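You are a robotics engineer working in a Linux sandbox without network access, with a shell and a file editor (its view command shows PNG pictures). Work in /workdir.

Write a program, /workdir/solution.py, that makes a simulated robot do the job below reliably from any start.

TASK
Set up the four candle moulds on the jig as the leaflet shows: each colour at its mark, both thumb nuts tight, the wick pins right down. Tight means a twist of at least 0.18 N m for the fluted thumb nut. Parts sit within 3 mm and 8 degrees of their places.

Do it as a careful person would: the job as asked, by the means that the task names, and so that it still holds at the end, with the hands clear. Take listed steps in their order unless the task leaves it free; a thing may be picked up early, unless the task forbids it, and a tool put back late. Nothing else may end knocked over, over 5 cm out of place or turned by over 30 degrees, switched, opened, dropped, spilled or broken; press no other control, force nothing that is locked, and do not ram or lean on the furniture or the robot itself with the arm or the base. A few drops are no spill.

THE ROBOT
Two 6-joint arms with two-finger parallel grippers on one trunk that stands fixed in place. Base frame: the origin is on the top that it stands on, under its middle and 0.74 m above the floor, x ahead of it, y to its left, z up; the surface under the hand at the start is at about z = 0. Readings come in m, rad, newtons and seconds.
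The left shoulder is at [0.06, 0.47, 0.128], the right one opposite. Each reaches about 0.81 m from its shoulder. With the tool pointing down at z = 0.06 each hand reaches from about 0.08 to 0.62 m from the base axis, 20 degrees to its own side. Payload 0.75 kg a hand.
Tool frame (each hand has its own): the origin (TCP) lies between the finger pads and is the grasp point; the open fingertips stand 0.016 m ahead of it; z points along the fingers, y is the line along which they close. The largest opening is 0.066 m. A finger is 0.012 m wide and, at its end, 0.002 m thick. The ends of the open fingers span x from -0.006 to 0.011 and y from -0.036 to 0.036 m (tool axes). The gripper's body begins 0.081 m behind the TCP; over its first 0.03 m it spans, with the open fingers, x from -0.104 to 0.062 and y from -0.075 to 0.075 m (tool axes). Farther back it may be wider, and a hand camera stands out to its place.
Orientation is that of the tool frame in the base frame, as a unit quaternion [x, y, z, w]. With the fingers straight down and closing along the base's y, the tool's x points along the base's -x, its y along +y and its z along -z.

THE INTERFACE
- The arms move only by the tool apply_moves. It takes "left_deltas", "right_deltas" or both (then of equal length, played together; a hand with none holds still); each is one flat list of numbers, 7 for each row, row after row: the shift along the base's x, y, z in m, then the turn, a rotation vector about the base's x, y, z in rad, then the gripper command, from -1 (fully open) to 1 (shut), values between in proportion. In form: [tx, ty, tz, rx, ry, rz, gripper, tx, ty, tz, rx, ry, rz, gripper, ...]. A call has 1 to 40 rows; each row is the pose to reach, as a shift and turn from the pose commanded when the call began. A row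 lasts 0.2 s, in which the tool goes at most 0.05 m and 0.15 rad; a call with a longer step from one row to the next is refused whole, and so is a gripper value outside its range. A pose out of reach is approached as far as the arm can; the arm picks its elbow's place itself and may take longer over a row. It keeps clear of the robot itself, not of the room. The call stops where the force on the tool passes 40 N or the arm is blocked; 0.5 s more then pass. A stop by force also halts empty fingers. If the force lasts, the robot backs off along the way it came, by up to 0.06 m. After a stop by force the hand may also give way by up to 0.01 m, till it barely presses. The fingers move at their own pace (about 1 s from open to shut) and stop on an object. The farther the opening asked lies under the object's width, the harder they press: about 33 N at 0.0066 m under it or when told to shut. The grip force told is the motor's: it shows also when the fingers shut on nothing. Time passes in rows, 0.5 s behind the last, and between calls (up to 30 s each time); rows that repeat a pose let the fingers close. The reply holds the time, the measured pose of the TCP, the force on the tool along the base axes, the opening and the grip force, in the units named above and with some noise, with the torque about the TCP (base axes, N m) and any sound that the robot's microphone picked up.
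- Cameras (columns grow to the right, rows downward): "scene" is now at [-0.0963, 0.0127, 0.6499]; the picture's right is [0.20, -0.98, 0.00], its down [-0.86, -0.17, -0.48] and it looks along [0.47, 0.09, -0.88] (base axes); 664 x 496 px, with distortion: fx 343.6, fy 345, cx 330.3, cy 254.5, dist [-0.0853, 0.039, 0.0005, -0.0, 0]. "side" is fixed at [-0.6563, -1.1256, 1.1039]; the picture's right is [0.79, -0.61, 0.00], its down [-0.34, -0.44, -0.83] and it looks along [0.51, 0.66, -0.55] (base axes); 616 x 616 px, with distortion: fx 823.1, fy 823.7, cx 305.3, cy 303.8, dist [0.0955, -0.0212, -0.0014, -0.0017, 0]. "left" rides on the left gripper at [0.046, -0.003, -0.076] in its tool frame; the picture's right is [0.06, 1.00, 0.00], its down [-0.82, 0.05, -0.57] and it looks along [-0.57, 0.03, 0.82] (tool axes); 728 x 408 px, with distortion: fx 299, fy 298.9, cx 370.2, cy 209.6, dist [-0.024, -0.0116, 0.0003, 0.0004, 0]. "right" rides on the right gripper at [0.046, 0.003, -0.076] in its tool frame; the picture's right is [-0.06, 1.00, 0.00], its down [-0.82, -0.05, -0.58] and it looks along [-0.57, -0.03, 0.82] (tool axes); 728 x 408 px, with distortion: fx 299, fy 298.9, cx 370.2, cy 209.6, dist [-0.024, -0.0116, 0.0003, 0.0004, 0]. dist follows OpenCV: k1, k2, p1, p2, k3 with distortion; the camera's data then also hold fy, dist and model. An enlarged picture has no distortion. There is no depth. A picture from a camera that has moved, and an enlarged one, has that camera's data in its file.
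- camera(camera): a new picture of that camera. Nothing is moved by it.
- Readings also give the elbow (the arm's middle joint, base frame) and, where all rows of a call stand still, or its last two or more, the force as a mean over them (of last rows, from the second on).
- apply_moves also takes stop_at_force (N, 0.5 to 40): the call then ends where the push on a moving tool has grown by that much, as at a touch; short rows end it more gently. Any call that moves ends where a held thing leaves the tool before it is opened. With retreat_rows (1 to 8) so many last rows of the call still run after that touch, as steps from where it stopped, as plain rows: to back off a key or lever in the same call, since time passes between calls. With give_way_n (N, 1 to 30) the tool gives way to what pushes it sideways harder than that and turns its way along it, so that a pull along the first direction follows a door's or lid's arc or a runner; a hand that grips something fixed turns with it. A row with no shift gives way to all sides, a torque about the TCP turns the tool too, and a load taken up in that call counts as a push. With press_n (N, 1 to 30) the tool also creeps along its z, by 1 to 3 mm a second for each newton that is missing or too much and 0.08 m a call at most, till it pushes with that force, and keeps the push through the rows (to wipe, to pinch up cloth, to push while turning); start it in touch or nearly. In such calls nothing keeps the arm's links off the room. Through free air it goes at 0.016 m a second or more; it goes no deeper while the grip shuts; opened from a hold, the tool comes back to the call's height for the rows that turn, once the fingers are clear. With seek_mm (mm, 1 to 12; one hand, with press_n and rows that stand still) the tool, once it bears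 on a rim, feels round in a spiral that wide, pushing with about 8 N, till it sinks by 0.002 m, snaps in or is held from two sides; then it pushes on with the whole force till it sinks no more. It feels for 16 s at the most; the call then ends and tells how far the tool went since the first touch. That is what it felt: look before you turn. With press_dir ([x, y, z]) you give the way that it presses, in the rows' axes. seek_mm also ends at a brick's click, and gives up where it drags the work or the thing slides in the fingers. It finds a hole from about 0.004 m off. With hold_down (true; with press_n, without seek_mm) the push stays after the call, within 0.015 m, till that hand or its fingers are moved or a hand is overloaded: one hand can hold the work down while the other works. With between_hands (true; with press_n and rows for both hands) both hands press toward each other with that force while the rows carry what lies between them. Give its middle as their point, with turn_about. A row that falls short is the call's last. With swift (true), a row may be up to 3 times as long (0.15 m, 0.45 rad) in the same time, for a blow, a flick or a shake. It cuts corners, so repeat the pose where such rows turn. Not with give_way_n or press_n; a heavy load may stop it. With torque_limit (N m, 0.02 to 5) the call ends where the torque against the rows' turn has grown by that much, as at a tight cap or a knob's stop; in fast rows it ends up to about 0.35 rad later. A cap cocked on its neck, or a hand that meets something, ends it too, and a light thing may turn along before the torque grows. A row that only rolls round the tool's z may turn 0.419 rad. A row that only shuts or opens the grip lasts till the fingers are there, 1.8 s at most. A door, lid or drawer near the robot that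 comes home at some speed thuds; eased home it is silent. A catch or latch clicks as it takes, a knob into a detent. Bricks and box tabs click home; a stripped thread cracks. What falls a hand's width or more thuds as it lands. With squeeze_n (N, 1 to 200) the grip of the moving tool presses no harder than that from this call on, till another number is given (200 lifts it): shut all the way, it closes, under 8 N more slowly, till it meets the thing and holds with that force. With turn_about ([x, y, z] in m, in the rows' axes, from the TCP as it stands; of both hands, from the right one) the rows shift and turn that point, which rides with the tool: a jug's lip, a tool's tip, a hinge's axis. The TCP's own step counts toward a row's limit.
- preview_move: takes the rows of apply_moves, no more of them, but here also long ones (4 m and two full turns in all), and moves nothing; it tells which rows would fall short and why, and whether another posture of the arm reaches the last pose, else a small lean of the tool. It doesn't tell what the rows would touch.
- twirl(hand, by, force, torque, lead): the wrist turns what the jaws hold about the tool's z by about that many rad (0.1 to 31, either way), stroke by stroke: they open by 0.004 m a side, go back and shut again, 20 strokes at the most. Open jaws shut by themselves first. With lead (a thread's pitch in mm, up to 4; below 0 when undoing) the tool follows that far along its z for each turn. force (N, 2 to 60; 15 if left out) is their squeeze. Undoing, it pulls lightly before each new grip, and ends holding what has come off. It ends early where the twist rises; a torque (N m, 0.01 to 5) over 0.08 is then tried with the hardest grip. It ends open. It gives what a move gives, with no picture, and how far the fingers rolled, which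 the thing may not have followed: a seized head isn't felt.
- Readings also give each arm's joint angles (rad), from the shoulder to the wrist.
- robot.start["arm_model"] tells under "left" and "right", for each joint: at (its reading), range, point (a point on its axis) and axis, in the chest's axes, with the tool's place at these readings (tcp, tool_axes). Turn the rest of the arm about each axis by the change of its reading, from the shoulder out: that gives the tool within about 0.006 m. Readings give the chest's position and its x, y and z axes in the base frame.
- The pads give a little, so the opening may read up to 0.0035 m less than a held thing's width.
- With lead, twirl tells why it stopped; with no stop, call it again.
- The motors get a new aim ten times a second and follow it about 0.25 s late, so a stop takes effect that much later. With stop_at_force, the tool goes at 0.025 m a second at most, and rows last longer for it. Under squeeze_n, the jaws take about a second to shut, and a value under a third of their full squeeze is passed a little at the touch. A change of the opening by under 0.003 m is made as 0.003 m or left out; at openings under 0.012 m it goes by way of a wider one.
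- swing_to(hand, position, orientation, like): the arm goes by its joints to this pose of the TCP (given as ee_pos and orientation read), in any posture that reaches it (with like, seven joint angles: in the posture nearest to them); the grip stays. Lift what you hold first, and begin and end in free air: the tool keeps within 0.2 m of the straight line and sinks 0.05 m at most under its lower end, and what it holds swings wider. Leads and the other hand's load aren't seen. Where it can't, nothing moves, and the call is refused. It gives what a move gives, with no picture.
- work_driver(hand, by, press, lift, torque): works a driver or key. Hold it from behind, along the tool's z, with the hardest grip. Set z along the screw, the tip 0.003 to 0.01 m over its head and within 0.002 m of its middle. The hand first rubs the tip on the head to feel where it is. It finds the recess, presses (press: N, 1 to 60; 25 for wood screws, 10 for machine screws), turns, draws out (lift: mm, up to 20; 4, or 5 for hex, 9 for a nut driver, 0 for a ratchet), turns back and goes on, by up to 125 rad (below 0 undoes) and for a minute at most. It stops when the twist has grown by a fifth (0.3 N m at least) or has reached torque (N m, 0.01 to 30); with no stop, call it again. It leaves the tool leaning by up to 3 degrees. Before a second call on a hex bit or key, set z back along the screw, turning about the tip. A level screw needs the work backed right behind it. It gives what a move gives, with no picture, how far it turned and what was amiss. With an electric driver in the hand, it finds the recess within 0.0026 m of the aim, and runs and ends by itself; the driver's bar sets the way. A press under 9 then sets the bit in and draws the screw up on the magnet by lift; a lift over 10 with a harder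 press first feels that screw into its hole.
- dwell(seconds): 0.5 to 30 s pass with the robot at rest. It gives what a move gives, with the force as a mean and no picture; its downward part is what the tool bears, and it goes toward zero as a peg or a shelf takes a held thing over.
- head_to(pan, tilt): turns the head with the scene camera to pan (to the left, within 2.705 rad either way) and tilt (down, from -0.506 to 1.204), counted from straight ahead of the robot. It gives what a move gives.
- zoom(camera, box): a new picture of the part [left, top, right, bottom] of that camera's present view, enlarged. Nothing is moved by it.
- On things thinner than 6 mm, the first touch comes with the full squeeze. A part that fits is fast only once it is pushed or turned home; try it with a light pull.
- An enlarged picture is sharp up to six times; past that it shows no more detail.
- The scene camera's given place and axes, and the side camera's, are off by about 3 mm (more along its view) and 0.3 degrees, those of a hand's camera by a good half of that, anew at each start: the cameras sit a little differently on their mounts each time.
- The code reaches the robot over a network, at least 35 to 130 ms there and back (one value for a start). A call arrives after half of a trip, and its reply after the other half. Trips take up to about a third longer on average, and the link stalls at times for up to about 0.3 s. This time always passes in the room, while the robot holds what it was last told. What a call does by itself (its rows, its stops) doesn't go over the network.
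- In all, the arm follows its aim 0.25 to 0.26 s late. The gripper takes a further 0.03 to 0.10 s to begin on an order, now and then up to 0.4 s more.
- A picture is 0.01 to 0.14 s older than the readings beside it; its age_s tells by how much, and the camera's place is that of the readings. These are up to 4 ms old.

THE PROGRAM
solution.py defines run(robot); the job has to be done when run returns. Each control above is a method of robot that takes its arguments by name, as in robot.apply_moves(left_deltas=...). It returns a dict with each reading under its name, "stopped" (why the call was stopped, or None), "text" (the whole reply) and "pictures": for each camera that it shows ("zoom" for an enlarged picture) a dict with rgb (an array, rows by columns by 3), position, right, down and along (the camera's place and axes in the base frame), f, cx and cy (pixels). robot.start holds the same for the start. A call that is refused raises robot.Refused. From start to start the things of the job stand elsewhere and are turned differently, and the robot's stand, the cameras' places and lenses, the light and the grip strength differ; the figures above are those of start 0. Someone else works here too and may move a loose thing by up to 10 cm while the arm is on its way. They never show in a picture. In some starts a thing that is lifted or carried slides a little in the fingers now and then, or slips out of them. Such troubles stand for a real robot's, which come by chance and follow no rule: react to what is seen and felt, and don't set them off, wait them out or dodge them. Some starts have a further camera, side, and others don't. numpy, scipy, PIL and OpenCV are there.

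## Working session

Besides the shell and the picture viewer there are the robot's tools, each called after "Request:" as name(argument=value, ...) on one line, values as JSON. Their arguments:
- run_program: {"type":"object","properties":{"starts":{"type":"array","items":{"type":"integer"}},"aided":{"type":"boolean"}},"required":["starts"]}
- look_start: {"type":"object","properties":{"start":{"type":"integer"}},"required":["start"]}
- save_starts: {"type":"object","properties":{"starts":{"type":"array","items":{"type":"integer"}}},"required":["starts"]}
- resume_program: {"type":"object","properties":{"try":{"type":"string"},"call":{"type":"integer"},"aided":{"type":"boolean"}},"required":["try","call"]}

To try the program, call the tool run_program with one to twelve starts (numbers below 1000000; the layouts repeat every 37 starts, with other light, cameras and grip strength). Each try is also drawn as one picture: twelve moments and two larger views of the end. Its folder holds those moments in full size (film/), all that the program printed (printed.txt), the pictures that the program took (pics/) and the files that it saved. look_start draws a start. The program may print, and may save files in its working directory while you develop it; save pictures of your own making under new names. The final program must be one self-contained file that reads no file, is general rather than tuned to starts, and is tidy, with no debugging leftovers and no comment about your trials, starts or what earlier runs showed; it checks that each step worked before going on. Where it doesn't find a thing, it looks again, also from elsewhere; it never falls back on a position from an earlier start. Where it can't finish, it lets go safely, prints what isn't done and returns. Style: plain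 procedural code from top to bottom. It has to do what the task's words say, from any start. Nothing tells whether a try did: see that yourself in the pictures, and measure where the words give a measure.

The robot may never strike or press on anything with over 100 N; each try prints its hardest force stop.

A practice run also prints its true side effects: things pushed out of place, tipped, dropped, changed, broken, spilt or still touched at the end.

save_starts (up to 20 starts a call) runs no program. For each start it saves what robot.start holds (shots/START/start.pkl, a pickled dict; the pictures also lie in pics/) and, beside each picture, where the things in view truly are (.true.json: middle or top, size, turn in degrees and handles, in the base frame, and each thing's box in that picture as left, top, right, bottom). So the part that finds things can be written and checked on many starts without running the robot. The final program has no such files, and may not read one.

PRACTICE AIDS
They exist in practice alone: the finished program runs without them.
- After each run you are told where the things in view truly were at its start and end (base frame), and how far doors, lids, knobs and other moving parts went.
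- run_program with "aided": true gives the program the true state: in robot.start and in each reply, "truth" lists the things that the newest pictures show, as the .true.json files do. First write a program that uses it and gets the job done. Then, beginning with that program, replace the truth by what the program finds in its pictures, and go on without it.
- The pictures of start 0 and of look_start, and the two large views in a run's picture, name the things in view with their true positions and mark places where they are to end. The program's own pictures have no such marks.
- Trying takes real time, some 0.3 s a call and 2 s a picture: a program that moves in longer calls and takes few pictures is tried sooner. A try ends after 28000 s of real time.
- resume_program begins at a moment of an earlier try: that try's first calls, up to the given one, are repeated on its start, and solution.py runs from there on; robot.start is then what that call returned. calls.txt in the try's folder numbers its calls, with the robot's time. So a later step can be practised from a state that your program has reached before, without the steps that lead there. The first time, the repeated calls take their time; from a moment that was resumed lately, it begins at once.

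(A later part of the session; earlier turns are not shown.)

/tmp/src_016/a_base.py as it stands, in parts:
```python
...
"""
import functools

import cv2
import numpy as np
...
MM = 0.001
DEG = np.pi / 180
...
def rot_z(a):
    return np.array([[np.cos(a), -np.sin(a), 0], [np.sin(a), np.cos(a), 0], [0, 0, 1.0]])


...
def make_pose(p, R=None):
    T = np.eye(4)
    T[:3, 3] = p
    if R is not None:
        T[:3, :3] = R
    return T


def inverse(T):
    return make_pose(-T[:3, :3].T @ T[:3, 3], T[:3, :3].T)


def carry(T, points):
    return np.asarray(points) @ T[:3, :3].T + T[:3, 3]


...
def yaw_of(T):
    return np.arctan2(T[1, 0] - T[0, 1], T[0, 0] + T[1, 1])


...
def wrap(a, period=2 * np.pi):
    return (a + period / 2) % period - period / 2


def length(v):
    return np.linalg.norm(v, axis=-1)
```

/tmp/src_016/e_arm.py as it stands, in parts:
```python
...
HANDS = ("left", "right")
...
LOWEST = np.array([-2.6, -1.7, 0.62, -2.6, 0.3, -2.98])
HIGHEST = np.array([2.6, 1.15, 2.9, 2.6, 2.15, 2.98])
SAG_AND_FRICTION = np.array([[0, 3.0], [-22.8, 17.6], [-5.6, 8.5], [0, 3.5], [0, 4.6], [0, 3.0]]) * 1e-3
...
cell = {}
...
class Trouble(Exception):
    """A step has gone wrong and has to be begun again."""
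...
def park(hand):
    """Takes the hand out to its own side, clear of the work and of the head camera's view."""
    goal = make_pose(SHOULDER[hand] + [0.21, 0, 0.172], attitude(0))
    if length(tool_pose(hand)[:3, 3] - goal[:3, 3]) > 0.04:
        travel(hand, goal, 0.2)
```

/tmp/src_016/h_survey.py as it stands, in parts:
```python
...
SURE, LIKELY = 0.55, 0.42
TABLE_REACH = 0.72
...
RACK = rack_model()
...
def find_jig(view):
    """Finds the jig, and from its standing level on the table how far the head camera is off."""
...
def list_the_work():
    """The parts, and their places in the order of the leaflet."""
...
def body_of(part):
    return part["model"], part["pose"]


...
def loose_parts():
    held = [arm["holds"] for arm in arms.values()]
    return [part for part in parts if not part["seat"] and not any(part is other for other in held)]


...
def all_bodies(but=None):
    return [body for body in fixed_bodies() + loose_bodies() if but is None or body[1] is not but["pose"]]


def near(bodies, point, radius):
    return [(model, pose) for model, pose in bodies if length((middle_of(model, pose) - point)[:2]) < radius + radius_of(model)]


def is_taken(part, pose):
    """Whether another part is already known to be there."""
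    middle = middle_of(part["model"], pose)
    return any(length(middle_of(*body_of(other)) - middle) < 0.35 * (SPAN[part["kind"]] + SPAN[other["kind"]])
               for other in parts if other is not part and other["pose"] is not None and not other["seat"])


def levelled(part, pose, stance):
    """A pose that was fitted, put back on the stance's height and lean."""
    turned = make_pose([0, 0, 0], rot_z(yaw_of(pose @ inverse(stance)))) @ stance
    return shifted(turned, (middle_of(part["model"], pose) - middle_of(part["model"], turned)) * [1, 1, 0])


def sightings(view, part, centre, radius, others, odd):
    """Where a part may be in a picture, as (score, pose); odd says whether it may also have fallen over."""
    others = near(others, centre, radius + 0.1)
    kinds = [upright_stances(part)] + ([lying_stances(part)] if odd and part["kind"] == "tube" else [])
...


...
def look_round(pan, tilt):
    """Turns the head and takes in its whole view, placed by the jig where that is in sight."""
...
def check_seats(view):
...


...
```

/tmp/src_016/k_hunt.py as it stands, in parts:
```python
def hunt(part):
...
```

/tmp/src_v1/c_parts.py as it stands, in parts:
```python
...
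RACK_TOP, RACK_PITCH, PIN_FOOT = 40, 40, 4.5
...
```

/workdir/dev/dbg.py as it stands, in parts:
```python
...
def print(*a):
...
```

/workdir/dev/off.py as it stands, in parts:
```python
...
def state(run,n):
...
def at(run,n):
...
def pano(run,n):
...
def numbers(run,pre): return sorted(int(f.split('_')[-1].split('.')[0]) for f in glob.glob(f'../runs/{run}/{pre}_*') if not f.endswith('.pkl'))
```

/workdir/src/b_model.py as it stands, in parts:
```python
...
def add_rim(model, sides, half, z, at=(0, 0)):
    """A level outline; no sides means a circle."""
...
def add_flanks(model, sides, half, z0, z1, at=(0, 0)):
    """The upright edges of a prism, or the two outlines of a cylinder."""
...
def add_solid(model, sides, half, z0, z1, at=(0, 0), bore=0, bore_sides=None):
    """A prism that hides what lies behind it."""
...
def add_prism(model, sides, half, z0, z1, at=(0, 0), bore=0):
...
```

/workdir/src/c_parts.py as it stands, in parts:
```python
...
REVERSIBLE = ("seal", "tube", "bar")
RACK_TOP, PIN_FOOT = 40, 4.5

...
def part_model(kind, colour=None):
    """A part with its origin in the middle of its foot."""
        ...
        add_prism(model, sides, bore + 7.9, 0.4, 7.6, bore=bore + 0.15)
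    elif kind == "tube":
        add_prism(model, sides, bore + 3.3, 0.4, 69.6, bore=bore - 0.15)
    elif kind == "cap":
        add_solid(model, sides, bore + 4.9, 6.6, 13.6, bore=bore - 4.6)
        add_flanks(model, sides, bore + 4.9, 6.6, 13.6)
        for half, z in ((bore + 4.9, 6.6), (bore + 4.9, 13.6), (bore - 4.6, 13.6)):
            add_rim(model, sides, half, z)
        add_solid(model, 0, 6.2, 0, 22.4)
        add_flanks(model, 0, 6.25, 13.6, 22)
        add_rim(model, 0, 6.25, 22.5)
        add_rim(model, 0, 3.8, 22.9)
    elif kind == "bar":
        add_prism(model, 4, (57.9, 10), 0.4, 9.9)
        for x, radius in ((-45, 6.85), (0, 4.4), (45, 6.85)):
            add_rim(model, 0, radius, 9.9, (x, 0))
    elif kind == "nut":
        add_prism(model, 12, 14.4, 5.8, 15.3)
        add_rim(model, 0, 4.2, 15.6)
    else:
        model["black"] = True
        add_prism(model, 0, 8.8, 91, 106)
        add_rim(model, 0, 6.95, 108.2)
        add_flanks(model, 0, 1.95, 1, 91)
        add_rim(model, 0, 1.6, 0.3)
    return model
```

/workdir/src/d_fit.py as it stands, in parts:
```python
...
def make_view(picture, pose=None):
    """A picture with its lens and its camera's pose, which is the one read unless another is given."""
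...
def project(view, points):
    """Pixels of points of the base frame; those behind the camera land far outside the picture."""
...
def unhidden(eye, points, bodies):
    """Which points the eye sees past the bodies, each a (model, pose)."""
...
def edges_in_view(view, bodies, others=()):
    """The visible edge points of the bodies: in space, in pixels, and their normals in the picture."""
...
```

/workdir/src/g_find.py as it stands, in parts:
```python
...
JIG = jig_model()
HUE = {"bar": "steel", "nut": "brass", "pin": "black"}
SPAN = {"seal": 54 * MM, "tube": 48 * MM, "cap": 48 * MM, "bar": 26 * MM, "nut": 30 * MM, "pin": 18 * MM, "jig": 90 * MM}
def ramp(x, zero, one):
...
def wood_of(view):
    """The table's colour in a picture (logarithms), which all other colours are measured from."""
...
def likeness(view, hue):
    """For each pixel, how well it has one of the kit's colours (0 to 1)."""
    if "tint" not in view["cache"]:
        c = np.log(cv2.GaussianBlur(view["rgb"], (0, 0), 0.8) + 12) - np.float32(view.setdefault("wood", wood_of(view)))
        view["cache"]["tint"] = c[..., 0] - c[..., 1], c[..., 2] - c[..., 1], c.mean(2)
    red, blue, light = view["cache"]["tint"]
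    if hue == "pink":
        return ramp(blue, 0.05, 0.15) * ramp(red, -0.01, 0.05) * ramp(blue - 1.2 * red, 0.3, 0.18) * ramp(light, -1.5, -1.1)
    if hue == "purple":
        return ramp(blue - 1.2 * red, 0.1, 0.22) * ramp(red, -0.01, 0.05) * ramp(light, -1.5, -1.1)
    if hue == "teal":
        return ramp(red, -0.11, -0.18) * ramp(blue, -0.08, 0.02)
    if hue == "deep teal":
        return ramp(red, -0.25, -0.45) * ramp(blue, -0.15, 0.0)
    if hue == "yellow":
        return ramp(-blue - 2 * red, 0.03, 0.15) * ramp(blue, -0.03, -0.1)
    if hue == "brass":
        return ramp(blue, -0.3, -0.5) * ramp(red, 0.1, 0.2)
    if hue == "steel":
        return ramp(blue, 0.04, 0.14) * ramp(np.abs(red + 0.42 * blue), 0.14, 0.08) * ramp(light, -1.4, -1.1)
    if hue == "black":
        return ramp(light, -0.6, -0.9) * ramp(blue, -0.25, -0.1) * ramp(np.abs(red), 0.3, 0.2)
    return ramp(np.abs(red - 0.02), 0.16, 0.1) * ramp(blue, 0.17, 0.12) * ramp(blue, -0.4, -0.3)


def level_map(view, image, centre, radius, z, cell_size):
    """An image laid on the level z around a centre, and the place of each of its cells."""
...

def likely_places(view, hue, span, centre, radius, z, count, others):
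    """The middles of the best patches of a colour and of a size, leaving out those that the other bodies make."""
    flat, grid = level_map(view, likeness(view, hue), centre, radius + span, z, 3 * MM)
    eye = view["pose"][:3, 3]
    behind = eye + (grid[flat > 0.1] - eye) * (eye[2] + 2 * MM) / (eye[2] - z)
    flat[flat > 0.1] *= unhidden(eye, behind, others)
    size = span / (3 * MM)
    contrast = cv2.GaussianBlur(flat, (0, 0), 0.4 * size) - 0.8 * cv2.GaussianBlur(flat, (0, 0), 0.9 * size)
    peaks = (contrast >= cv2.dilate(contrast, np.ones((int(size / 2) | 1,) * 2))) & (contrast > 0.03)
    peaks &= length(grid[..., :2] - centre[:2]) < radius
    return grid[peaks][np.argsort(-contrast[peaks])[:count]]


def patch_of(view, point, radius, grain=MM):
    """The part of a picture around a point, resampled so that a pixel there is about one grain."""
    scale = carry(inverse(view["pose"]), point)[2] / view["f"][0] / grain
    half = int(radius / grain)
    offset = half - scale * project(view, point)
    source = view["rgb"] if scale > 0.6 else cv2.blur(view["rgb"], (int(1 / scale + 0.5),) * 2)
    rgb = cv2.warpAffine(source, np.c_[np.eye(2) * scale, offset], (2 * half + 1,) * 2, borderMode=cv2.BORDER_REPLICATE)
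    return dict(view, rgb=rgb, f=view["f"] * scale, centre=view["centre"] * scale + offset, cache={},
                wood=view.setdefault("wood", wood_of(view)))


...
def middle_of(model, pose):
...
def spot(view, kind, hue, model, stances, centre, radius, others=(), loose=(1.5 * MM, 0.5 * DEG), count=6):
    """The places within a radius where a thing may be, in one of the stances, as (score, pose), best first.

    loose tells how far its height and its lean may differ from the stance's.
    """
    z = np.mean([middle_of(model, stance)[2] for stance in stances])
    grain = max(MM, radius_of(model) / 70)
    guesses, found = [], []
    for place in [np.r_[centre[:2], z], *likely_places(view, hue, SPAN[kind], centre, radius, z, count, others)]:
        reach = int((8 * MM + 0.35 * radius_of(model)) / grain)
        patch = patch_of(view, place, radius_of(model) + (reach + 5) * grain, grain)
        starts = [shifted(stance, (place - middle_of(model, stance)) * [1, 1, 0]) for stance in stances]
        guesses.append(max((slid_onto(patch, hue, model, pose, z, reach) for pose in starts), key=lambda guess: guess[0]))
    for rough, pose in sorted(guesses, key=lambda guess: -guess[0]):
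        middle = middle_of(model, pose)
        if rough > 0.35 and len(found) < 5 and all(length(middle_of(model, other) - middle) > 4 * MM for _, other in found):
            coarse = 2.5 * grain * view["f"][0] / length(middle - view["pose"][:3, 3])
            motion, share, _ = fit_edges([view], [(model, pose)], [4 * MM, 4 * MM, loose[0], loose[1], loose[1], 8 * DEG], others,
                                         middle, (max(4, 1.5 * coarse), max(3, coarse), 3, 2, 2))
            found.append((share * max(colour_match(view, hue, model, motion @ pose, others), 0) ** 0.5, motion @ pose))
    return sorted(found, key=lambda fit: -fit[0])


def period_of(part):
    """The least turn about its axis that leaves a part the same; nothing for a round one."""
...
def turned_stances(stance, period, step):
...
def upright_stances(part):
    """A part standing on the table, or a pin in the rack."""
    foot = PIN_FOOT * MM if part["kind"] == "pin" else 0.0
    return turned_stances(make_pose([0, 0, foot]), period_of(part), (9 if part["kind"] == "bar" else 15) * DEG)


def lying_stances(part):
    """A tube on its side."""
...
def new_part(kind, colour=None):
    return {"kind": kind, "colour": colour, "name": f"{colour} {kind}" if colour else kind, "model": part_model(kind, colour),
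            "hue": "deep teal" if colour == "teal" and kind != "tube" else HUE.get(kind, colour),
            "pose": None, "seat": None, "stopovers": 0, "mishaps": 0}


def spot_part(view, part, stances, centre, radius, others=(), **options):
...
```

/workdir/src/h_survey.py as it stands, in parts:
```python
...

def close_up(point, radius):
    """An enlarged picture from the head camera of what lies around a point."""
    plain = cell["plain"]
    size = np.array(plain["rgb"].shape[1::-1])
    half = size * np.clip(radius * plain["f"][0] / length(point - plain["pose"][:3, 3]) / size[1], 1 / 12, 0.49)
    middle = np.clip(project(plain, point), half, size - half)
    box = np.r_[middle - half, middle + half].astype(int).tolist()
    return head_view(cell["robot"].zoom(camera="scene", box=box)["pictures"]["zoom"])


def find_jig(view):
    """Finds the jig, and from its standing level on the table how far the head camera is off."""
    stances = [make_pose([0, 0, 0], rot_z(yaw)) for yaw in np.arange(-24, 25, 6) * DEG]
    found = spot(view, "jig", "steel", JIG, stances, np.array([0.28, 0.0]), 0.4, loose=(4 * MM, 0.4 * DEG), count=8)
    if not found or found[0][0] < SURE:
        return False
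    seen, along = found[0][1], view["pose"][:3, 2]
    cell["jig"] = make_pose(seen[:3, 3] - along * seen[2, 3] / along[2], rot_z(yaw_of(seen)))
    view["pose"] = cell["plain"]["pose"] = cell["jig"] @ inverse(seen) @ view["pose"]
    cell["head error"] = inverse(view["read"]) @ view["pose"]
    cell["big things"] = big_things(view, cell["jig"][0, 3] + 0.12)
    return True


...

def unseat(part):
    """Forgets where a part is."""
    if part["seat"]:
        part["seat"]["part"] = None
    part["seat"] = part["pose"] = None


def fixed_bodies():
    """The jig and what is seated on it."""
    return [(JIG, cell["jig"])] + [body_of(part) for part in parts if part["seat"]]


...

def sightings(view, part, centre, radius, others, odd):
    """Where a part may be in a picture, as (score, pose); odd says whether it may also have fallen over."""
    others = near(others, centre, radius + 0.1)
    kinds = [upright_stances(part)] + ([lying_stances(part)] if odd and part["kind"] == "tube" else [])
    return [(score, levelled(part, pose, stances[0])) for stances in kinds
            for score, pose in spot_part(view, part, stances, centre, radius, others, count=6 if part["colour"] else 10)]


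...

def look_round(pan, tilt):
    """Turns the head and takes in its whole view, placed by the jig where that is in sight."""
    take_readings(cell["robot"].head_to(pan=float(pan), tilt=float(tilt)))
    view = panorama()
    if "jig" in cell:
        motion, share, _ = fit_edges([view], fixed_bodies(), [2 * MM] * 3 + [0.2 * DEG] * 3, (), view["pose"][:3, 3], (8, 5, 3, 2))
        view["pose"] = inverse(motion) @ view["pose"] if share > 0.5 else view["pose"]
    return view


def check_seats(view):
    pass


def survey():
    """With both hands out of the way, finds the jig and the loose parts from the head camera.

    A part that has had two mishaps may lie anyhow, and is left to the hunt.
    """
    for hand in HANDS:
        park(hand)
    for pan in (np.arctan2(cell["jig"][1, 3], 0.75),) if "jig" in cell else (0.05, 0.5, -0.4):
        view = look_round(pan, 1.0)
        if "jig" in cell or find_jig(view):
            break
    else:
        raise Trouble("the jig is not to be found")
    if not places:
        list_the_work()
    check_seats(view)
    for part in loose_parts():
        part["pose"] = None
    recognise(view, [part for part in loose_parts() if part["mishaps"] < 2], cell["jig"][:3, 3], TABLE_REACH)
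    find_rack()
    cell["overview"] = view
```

View /workdir/pics/a.png

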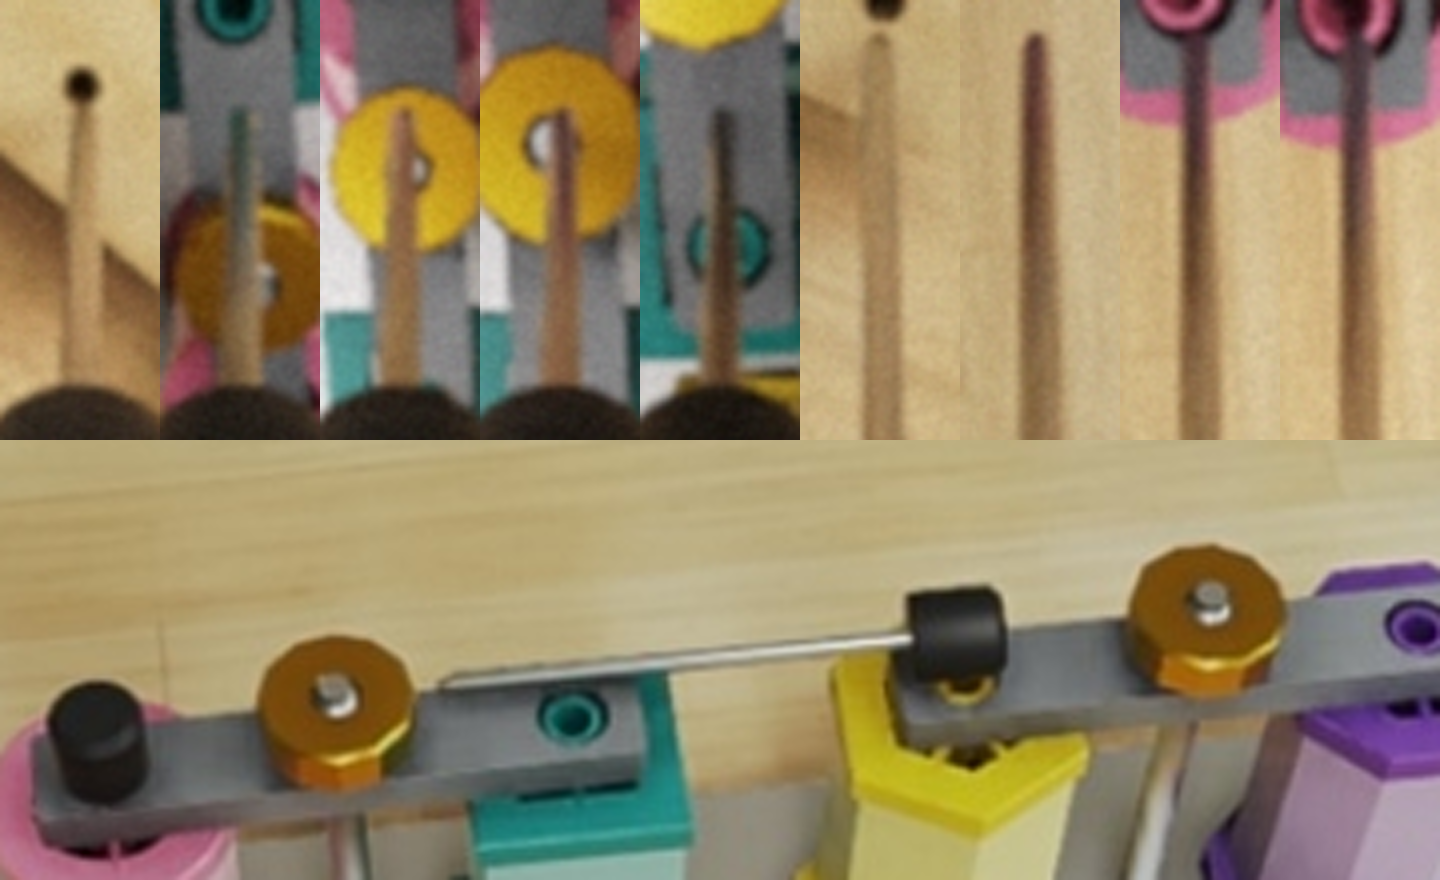

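```bash
cd /workdir; cat > dev/sub.py <<'E'
def sub(f,a,b,n=1):
    s=open('/workdir/src/'+f).read(); assert s.count(a)>=1,(f,a); open('/workdir/src/'+f,'w').write(s.replace(a,b) if n==0 else s.replace(a,b,n))
def cut(f,start,end,new):
    s=open('/workdir/src/'+f).read(); i=s.index(start); j=s.index(end,i+1) if end else len(s); open('/workdir/src/'+f,'w').write(s[:i]+new+s[j:])
E
cd dev; python3 - <<'E'
from sub import *
sub('a_base.py','import functools\n','import functools\nimport itertools\n')
sub('c_parts.py','''        add_flanks(model, 0, 1.95, 1, 91)
        add_rim(model, 0, 1.6, 0.3)
''','''        add_solid(model, 0, 1.95, 2.5, 91)
        add_flanks(model, 0, 1.95, 2.5, 91)
        add_solid(model, 0, 1.2, 0.2, 2.5)
        add_rim(model, 0, 1.2, 0.2)
''')
sub('c_parts.py','''        add_solid(model, 0, 6.2, 0, 22.4)
''','''        add_solid(model, sides, bore - 0.6, 0.4, 6.6, bore=bore - 4.6)
        for half in (bore - 0.8, bore - 4.6):
            add_rim(model, sides, half, 0.3)
        add_solid(model, 0, 6.2, 0, 22.4)
''')
sub('c_parts.py','''        add_rim(model, 0, 4.2, 15.6)
''','''        add_rim(model, 0, 4.2, 15.6)
        add_prism(model, 0, 8.8, 0.3, 5.8)
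        add_rim(model, 0, 4.2, 0.2)
''')
sub('c_parts.py','''            add_rim(model, 0, radius, 9.9, (x, 0))
''','''            for z in (0.4, 9.9):
                add_rim(model, 0, radius, z, (x, 0))
''')
sub('c_parts.py','RACK_TOP, PIN_FOOT = 40, 4.5','RACK_TOP, RACK_PITCH, PIN_FOOT = 40, 40, 4.5')
sub('e_arm.py','HIGHEST = np.array([2.6, 1.15, 2.9,','HIGHEST = np.array([2.6, 1.15, 2.72,')
sub('g_find.py','HUE = {"bar": "steel"','HUE = {"bar": "iron"')
sub('g_find.py','''    if hue == "black":''','''    if hue == "iron":
        return likeness(view, "steel") * ramp(light, -0.1, -0.3)
    if hue == "black":''')
cut('g_find.py','def likely_places','def patch_of','''def in_the_open(points):
    """Which points lie before the big things at the back of the table."""
    feet = cell.get("big things", np.zeros((0, 3)))
    feet = feet[feet[:, 2] == 0]
    front = np.full(400, np.inf)
    np.minimum.at(front, np.rint(feet[:, 1] / 0.01).astype(int) + 200, feet[:, 0])
    return points[:, 0] < front[np.rint(np.clip(points[:, 1], -1.9, 1.9) / 0.01).astype(int) + 200] - 5 * MM


def likely_places(view, image, span, centre, radius, z, count, others=()):
    """The middles of the best patches of a size in an image of likeness, leaving out those that the other bodies make."""
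    flat, grid = level_map(view, image, centre, radius + span, z, 3 * MM)
    eye = view["pose"][:3, 3]
    behind = eye + (grid[flat > 0.1] - eye) * (eye[2] + 2 * MM) / (eye[2] - z)
    flat[flat > 0.1] *= unhidden(eye, behind, others) & in_the_open(grid[flat > 0.1])
    size = span / (3 * MM)
    contrast = cv2.GaussianBlur(flat, (0, 0), 0.4 * size) - 0.8 * cv2.GaussianBlur(flat, (0, 0), 0.9 * size)
    peaks = (contrast >= cv2.dilate(contrast, np.ones((int(size / 2) | 1,) * 2))) & (contrast > 0.03)
    peaks &= length(grid[..., :2] - centre[:2]) < radius
    return grid[peaks][np.argsort(-contrast[peaks])[:count]]


def close_up(camera, view, point, radius):
    """An enlarged picture of what lies around a point in a camera's present view."""
    size = np.array(view["rgb"].shape[1::-1])
    half = size * np.clip(radius * view["f"][0] / carry(inverse(view["pose"]), point)[2] / size[1], 1 / 12, 0.49)
    middle = np.clip(project(view, point), half, size - half)
    picture = cell["robot"].zoom(camera=camera, box=np.r_[middle - half, middle + half].astype(int).tolist())["pictures"]["zoom"]
    return dict(make_view(picture, view["pose"]), wood=view.setdefault("wood", wood_of(view)))


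''')
sub('g_find.py','*likely_places(view, hue, SPAN[kind]','*likely_places(view, likeness(view, hue), SPAN[kind]')
sub('g_find.py','''    """A part standing on the table, or a pin in the rack."""
    foot = PIN_FOOT * MM if part["kind"] == "pin" else 0.0
    return turned_stances(make_pose([0, 0, foot]), period_of(part), (9 if part["kind"] == "bar" else 15) * DEG)
''','''    """A part standing on the table."""
    return turned_stances(np.eye(4), period_of(part), (9 if part["kind"] == "bar" else 15) * DEG)
''')
sub('g_find.py','"pose": None, "seat": None, "stopovers": 0, "mishaps": 0}','"pose": None, "last seen": None, "seat": None, "stopovers": 0, "mishaps": 0, "hunts": 0}')
cut('h_survey.py','def close_up','def find_jig','')
cut('h_survey.py','def unseat','def fixed_bodies','''def lose(part):
    """Forgets where a part is, but not where it was last."""
    if part["seat"]:
        part["seat"]["part"] = None
    if part["pose"] is not None:
        part["last seen"] = middle_of(*body_of(part))
    part["seat"] = part["pose"] = None


''')
cut('h_survey.py','def sightings','def look_round','''def sightings(view, part, others, odd):
    """Where on the table a part may be, as (score, pose); odd says whether it may also have fallen over."""
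    kinds = [upright_stances(part)] + ([lying_stances(part)] if odd and part["kind"] == "tube" else [])
    return [(score, levelled(part, pose, stances[0])) for stances in kinds
            for score, pose in spot_part(view, part, stances, cell["jig"][:3, 3], TABLE_REACH, others)]


def recognise(view, wanted):
    """Gives each wanted part the place that matches it best: first the plain cases, then those half hidden or fallen."""
    for least, odd in ((SURE, False), (LIKELY, True)):
        missing, bodies = [part for part in wanted if part["pose"] is None], all_bodies()
        found = {part["name"]: part for part in missing}
        found = {name: sightings(view, part, bodies, odd) for name, part in found.items()}
        for score, pose, part in sorted([(*fit, part) for part in missing for fit in found[part["name"]]], key=lambda fit: -fit[0]):
            if score > least and part["pose"] is None and not is_taken(part, pose):
                part["pose"] = pose


def is_there(view, part, pose, slack, least):
    """Whether a part is seen at about a pose; nothing where it would be too well hidden to tell."""
    body, middle = (part["model"], pose), middle_of(part["model"], pose)
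    others = near(all_bodies(part), middle, 0.12)
    if len(edges_in_view(view, [body], others)[0]) < max(0.3 * len(edges_in_view(view, [body])[0]), 20):
        return None
    motion, share, _ = fit_edges([view], [body], [slack, slack, 0.5 * MM, 0.3 * DEG, 0.3 * DEG, 2 * DEG], others, middle, (5, 3, 2, 2))
    colour = max(colour_match(view, part["hue"], part["model"], motion @ pose, others), 0)
    return share * colour ** 0.5 > least and length(carry(motion, middle) - middle) < 3 * slack


def pins_in(rack):
    return [rack @ make_pose([0, y * RACK_PITCH * MM, PIN_FOOT * MM]) for y in (-1.5, -0.5, 0.5, 1.5)]


def find_rack(view):
    """The rack is under a row of evenly spaced black heads."""
    pin, best = part_model("pin"), (0.5, None)
    heads = likely_places(view, likeness(view, "black"), SPAN["pin"], cell["jig"][:3, 3], TABLE_REACH, (PIN_FOOT + 100) * MM, 40)
    for a, b in itertools.combinations(heads * [1, 1, 0], 2):
        for share in (-0.5, 0.5, 1.5) if abs(length(b - a) - RACK_PITCH * MM) < 7 * MM else ():
            rack = make_pose(a + share * (b - a), rot_z(np.arctan2(a[0] - b[0], b[1] - a[1])))
            motion, fitted, _ = fit_edges([view], [(RACK, rack)] + [(pin, pose) for pose in pins_in(rack)],
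                                          [4 * MM, 4 * MM, 0.2 * MM, 0.1 * DEG, 0.1 * DEG, 4 * DEG], reaches=(12, 8, 4, 3, 2))
            best = max(best, (fitted, motion @ rack), key=lambda fit: fit[0])
    if best[1] is not None:
        cell["rack"] = make_pose(best[1][:3, 3] * [1, 1, 0], rot_z(yaw_of(best[1])))


def find_pins(view, wanted):
    """Gives the wanted pins those holes of the rack that are seen to have one."""
    if "rack" not in cell:
        find_rack(view)
    for pose in pins_in(cell["rack"]) if "rack" in cell else ():
        if wanted and not is_taken(wanted[0], pose) and is_there(view, wanted[0], pose, 2.5 * MM, 0.25):
            wanted.pop(0)["pose"] = pose


''')
cut('h_survey.py','def check_seats',None,'''def check_seats(view):
    """A seated part that has nothing on it may have been knocked off."""
    filled = [place for place in places if place["part"]]
    for index, place in enumerate(filled):
        bare = not any(abs(other["y"] - place["y"]) < 50 for other in filled[index + 1:])
        if bare and is_there(view, place["part"], place["part"]["pose"], 1.2 * MM, 0.2) is False:
            place["part"]["mishaps"] = 2
            lose(place["part"])


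def survey():
    """With both hands out of the way, finds the jig and the loose parts from the head camera.

    A part that has had two mishaps may lie anyhow, and is left to the hunt.
    """
    for hand in HANDS:
        park(hand)
    for pan in (np.arctan2(cell["jig"][1, 3], 0.75),) if "jig" in cell else (0.05, 0.5, -0.4):
        view = look_round(pan, 1.0)
        if "jig" in cell or find_jig(view):
            break
    else:
        raise Trouble("the jig is not to be found")
    if not places:
        list_the_work()
    check_seats(view)
    for part in loose_parts():
        if part["pose"] is not None and is_there(view, part, part["pose"], 2.5 * MM, 0.3) is False:
            lose(part)
    wanted = [part for part in loose_parts() if part["pose"] is None and part["mishaps"] < 2]
    find_pins(view, [part for part in wanted if part["kind"] == "pin"])
    recognise(view, [part for part in wanted if part["kind"] != "pin"])


''')
sub('h_survey.py','''    return share * colour ** 0.5 > least and length(carry(motion, middle) - middle) < 3 * slack
''','''    return bool(share * colour ** 0.5 > least and length(carry(motion, middle) - middle) < 3 * slack)
''')
E
cat > q9.py <<'E'
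# scores of is_there on all saved panoramas: seated parts, loose parts, pins in the rack
from off import *
import collections,time
R=collections.defaultdict(list); _f=fit_edges; _c=colour_match; last={}
def fit_edges(*a,**k): r=_f(*a,**k); last['s']=r[1]; last['m']=r[0]; return r
def colour_match(*a): last['c']=_c(*a); return last['c']
for run in sorted(os.path.basename(r) for r in glob.glob('../runs/016_*')):
    N=numbers(run,'pano'); seen=set(); rack=None
    for n in N:
        cell.clear(); state(run,n); key=sum(p['part'] is not None for p in places)
        if key in seen: continue
        seen.add(key); v=pano(run,n); cell.pop('rack',None)
        for p in loose_parts():
            if p['kind'] in('pin','bar'): p['pose']=None
        t=time.time(); find_rack(v); out=[]
        if 'rack' in cell:
            pin=new_part('pin')
            for T in pins_in(cell['rack']):
                r=is_there(v,pin,T,2.5*MM,.25); out.append('%.2f/%.2f%s'%(last['s'],last['c'],'' if r else '!'))
            print(run[4:],n,key,(cell['rack'][:2,3]-cell['jig'][:2,3])*1000,'%.1f'%(wrap(yaw_of(cell['rack']),np.pi)/DEG),*out) if key in(0,12) or key>15 or '!' in ''.join(out) else 0
        else: print(run,n,'NO RACK')
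        filled=[p for p in places if p['part']]
        for i,pl in enumerate(filled):
            if not any(abs(o['y']-pl['y'])<50 for o in filled[i+1:]):
                r=is_there(v,pl['part'],pl['part']['pose'],1.2*MM,.2); R['seated '+pl['kind']].append((-1 if r is None else last['s']*max(last['c'],0)**.5,r,run[9:],n,pl['name']))
        for p in loose_parts():
            if p['pose'] is not None:
                r=is_there(v,p,p['pose'],2.5*MM,.3); R['loose '+p['kind']].append((-1 if r is None else last['s']*max(last['c'],0)**.5,r,run[9:],n,p['name']))
for k,x in R.items():
    s=np.array([a[0] for a in x]); print(k,len(s),'hidden',(s<0).sum(),np.percentile(s[s>=0],[0,5,25,50]),[('%.2f'%a[0],*a[2:]) for a in x if a[1] is False])
E
time python3 q9.py
```

```text
Traceback (most recent call last):
  File "/workdir/dev/q9.py", line 19, in <module>
    r=is_there(v,pin,T,2.5*MM,.25); out.append('%.2f/%.2f%s'%(last['s'],last['c'],'' if r else '!'))
                                                              ~~~~^^^^^
KeyError: 's'

real	0m2.284s
user	0m2.228s
sys	0m0.218s
```

```bash
cd /workdir; ls; wc -l src/* ; cat src/a_base* src/b_model*
```

```text
dev
mont.py
pics
runs
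shots
solution.py
src
start0
   93 src/a_base.py
   84 src/b_model.py
   75 src/c_parts.py
  193 src/d_fit.py
  257 src/e_arm.py
  107 src/f_hand.py
  224 src/g_find.py
  219 src/h_survey.py
  228 src/i_plan.py
  424 src/j_steps.py
    4 src/k_hunt.py
   64 src/l_main.py
 1972 total
"""Sets up the four candle moulds on the jig in the leaflet's order: seals, tubes, caps, bars, nuts, wick pins.

Every part is found in the head camera, measured again in the hand camera before it is gripped, and steered
onto its place by fitting wire models of the jig and of the held part to the hand camera's pictures.
Lengths are in metres and angles in radians; a pose is a 4 x 4 matrix in the base frame.
"""
import functools
import itertools

import cv2
import numpy as np
from scipy.spatial import ConvexHull, cKDTree
from scipy.spatial.transform import Rotation

MM = 0.001
DEG = np.pi / 180


# ---------------------------------------------------------------- poses

def rot_z(a):
    return np.array([[np.cos(a), -np.sin(a), 0], [np.sin(a), np.cos(a), 0], [0, 0, 1.0]])


def rot_y(a):
    return np.array([[np.cos(a), 0, np.sin(a)], [0, 1.0, 0], [-np.sin(a), 0, np.cos(a)]])


def rot_of(vector):
    return cv2.Rodrigues(np.array(vector, float))[0]


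def vec_of(R):
    return Rotation.from_matrix(R).as_rotvec()


def make_pose(p, R=None):
    T = np.eye(4)
    T[:3, 3] = p
    if R is not None:
        T[:3, :3] = R
    return T


def inverse(T):
    return make_pose(-T[:3, :3].T @ T[:3, 3], T[:3, :3].T)


def carry(T, points):
    return np.asarray(points) @ T[:3, :3].T + T[:3, 3]


def shifted(T, d):
    return make_pose(T[:3, 3] + d, T[:3, :3])


def spun(T, a):
    """The pose turned about its own z."""
    return T @ make_pose([0, 0, 0], rot_z(a))


def nudged(T, x, pivot=None):
    """The pose turned by x[3:] about the pivot (its own origin if none is given) and shifted by x[:3]."""
    pivot = T[:3, 3] if pivot is None else pivot
    R = rot_of(x[3:])
    return make_pose(pivot + R @ (T[:3, 3] - pivot) + x[:3], R @ T[:3, :3])


def gap(A, B):
    """The shift and turn that take pose B to pose A."""
    return np.r_[A[:3, 3] - B[:3, 3], vec_of(A[:3, :3] @ B[:3, :3].T)]


def yaw_of(T):
    return np.arctan2(T[1, 0] - T[0, 1], T[0, 0] + T[1, 1])


def lean_of(T):
    return np.arccos(np.clip(T[2, 2], -1, 1))


def stands(T):
    return lean_of(T) < 8 * DEG


def wrap(a, period=2 * np.pi):
    return (a + period / 2) % period - period / 2


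def length(v):
    return np.linalg.norm(v, axis=-1)


# ---------------------------------------------------------------- wire models (built in mm, kept in m)

def new_model():
    return {"points": np.zeros((0, 3)), "tangents": np.zeros((0, 3)), "barrels": [], "solids": [], "black": False}


def add_line(model, a, b, count=None):
    a, b = np.array(a, float), np.array(b, float)
    count = count or max(2, int(length(b - a) / 2.17))
    s = (np.arange(count)[:, None] + 0.75) / (count + 0.5)
    model["points"] = np.vstack([model["points"], (a + s * (b - a)) * MM])
    model["tangents"] = np.vstack([model["tangents"], np.tile((b - a) / length(b - a), (count, 1))])


def corners(sides, half, z, at=(0, 0)):
    """Corners of a rectangle (half is a pair) or of a regular polygon that has a flat toward x."""
    if np.ndim(half):
        xy = np.array([[1, 1], [-1, 1], [-1, -1], [1, -1]]) * np.array(half, float)
    else:
        a = (np.arange(sides) + 0.5) * 2 * np.pi / sides
        xy = np.c_[np.cos(a), np.sin(a)] * half / np.cos(np.pi / sides)
    return np.c_[xy + at, np.full(len(xy), float(z))]


def add_rim(model, sides, half, z, at=(0, 0)):
    """A level outline; no sides means a circle."""
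    if sides:
        c = corners(sides, half, z, at)
        for a, b in zip(c, np.roll(c, -1, 0)):
            add_line(model, a, b)
        return
    count = 56 if half > 10.2 else 24
    a = np.arange(count) * 2 * np.pi / count
    ring = np.c_[at[0] + half * np.cos(a), at[1] + half * np.sin(a), np.full(count, z)]
    model["points"] = np.vstack([model["points"], ring * MM])
    model["tangents"] = np.vstack([model["tangents"], np.c_[-np.sin(a), np.cos(a), 0 * a]])


def add_flanks(model, sides, half, z0, z1, at=(0, 0)):
    """The upright edges of a prism, or the two outlines of a cylinder."""
    if not sides:
        model["barrels"].append(np.array([at[0], at[1], half, z0, z1]) * MM)
        return
    for a, b in zip(corners(sides, half, z0, at), corners(sides, half, z1, at)):
        add_line(model, a, b)


def walls(sides, half, at, grow):
    """The upright planes of a prism as rows (normal, offset), moved outward by grow."""
    count = sides or 24
    a = np.arange(count) * 2 * np.pi / count
    normals = np.c_[np.cos(a), np.sin(a), 0 * a]
    reach = np.tile(half, 2) if np.ndim(half) else half * (1 if sides or grow > 0 else np.cos(np.pi / count))
    return np.c_[normals, (reach + grow + normals[:, :2] @ at) * MM]


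def add_solid(model, sides, half, z0, z1, at=(0, 0), bore=0, bore_sides=None):
    """A prism that hides what lies behind it."""
    planes = np.vstack([walls(sides, half, at, -0.1), [0, 0, 1, (z1 - 0.1) * MM], [0, 0, -1, -(z0 + 0.1) * MM]])
    hole = walls(sides if bore_sides is None else bore_sides, bore, at, 0.1) if bore else None
    model["solids"].append((planes, hole))


def add_prism(model, sides, half, z0, z1, at=(0, 0), bore=0):
    add_solid(model, sides, half, z0, z1, at, bore)
    add_flanks(model, sides, half, z0, z1, at)
    for z in (z0, z1):
        add_rim(model, sides, half, z, at)
        if bore:
            add_rim(model, sides, bore, z, at)


def add_model(model, other, pose):
    """Joins another model to this one, at a pose that keeps it upright."""
    def moved(planes):
        normals = planes[:, :3] @ pose[:3, :3].T
        return np.c_[normals, planes[:, 3] + normals @ pose[:3, 3]]

    model["points"] = np.vstack([model["points"], carry(pose, other["points"])])
    model["tangents"] = np.vstack([model["tangents"], other["tangents"] @ pose[:3, :3].T])
    model["barrels"] += [np.r_[carry(pose, [x, y, 0])[:2], r, z0, z1] for x, y, r, z0, z1 in other["barrels"]]
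    model["solids"] += [(moved(planes), None if hole is None else moved(hole)) for planes, hole in other["solids"]]
```

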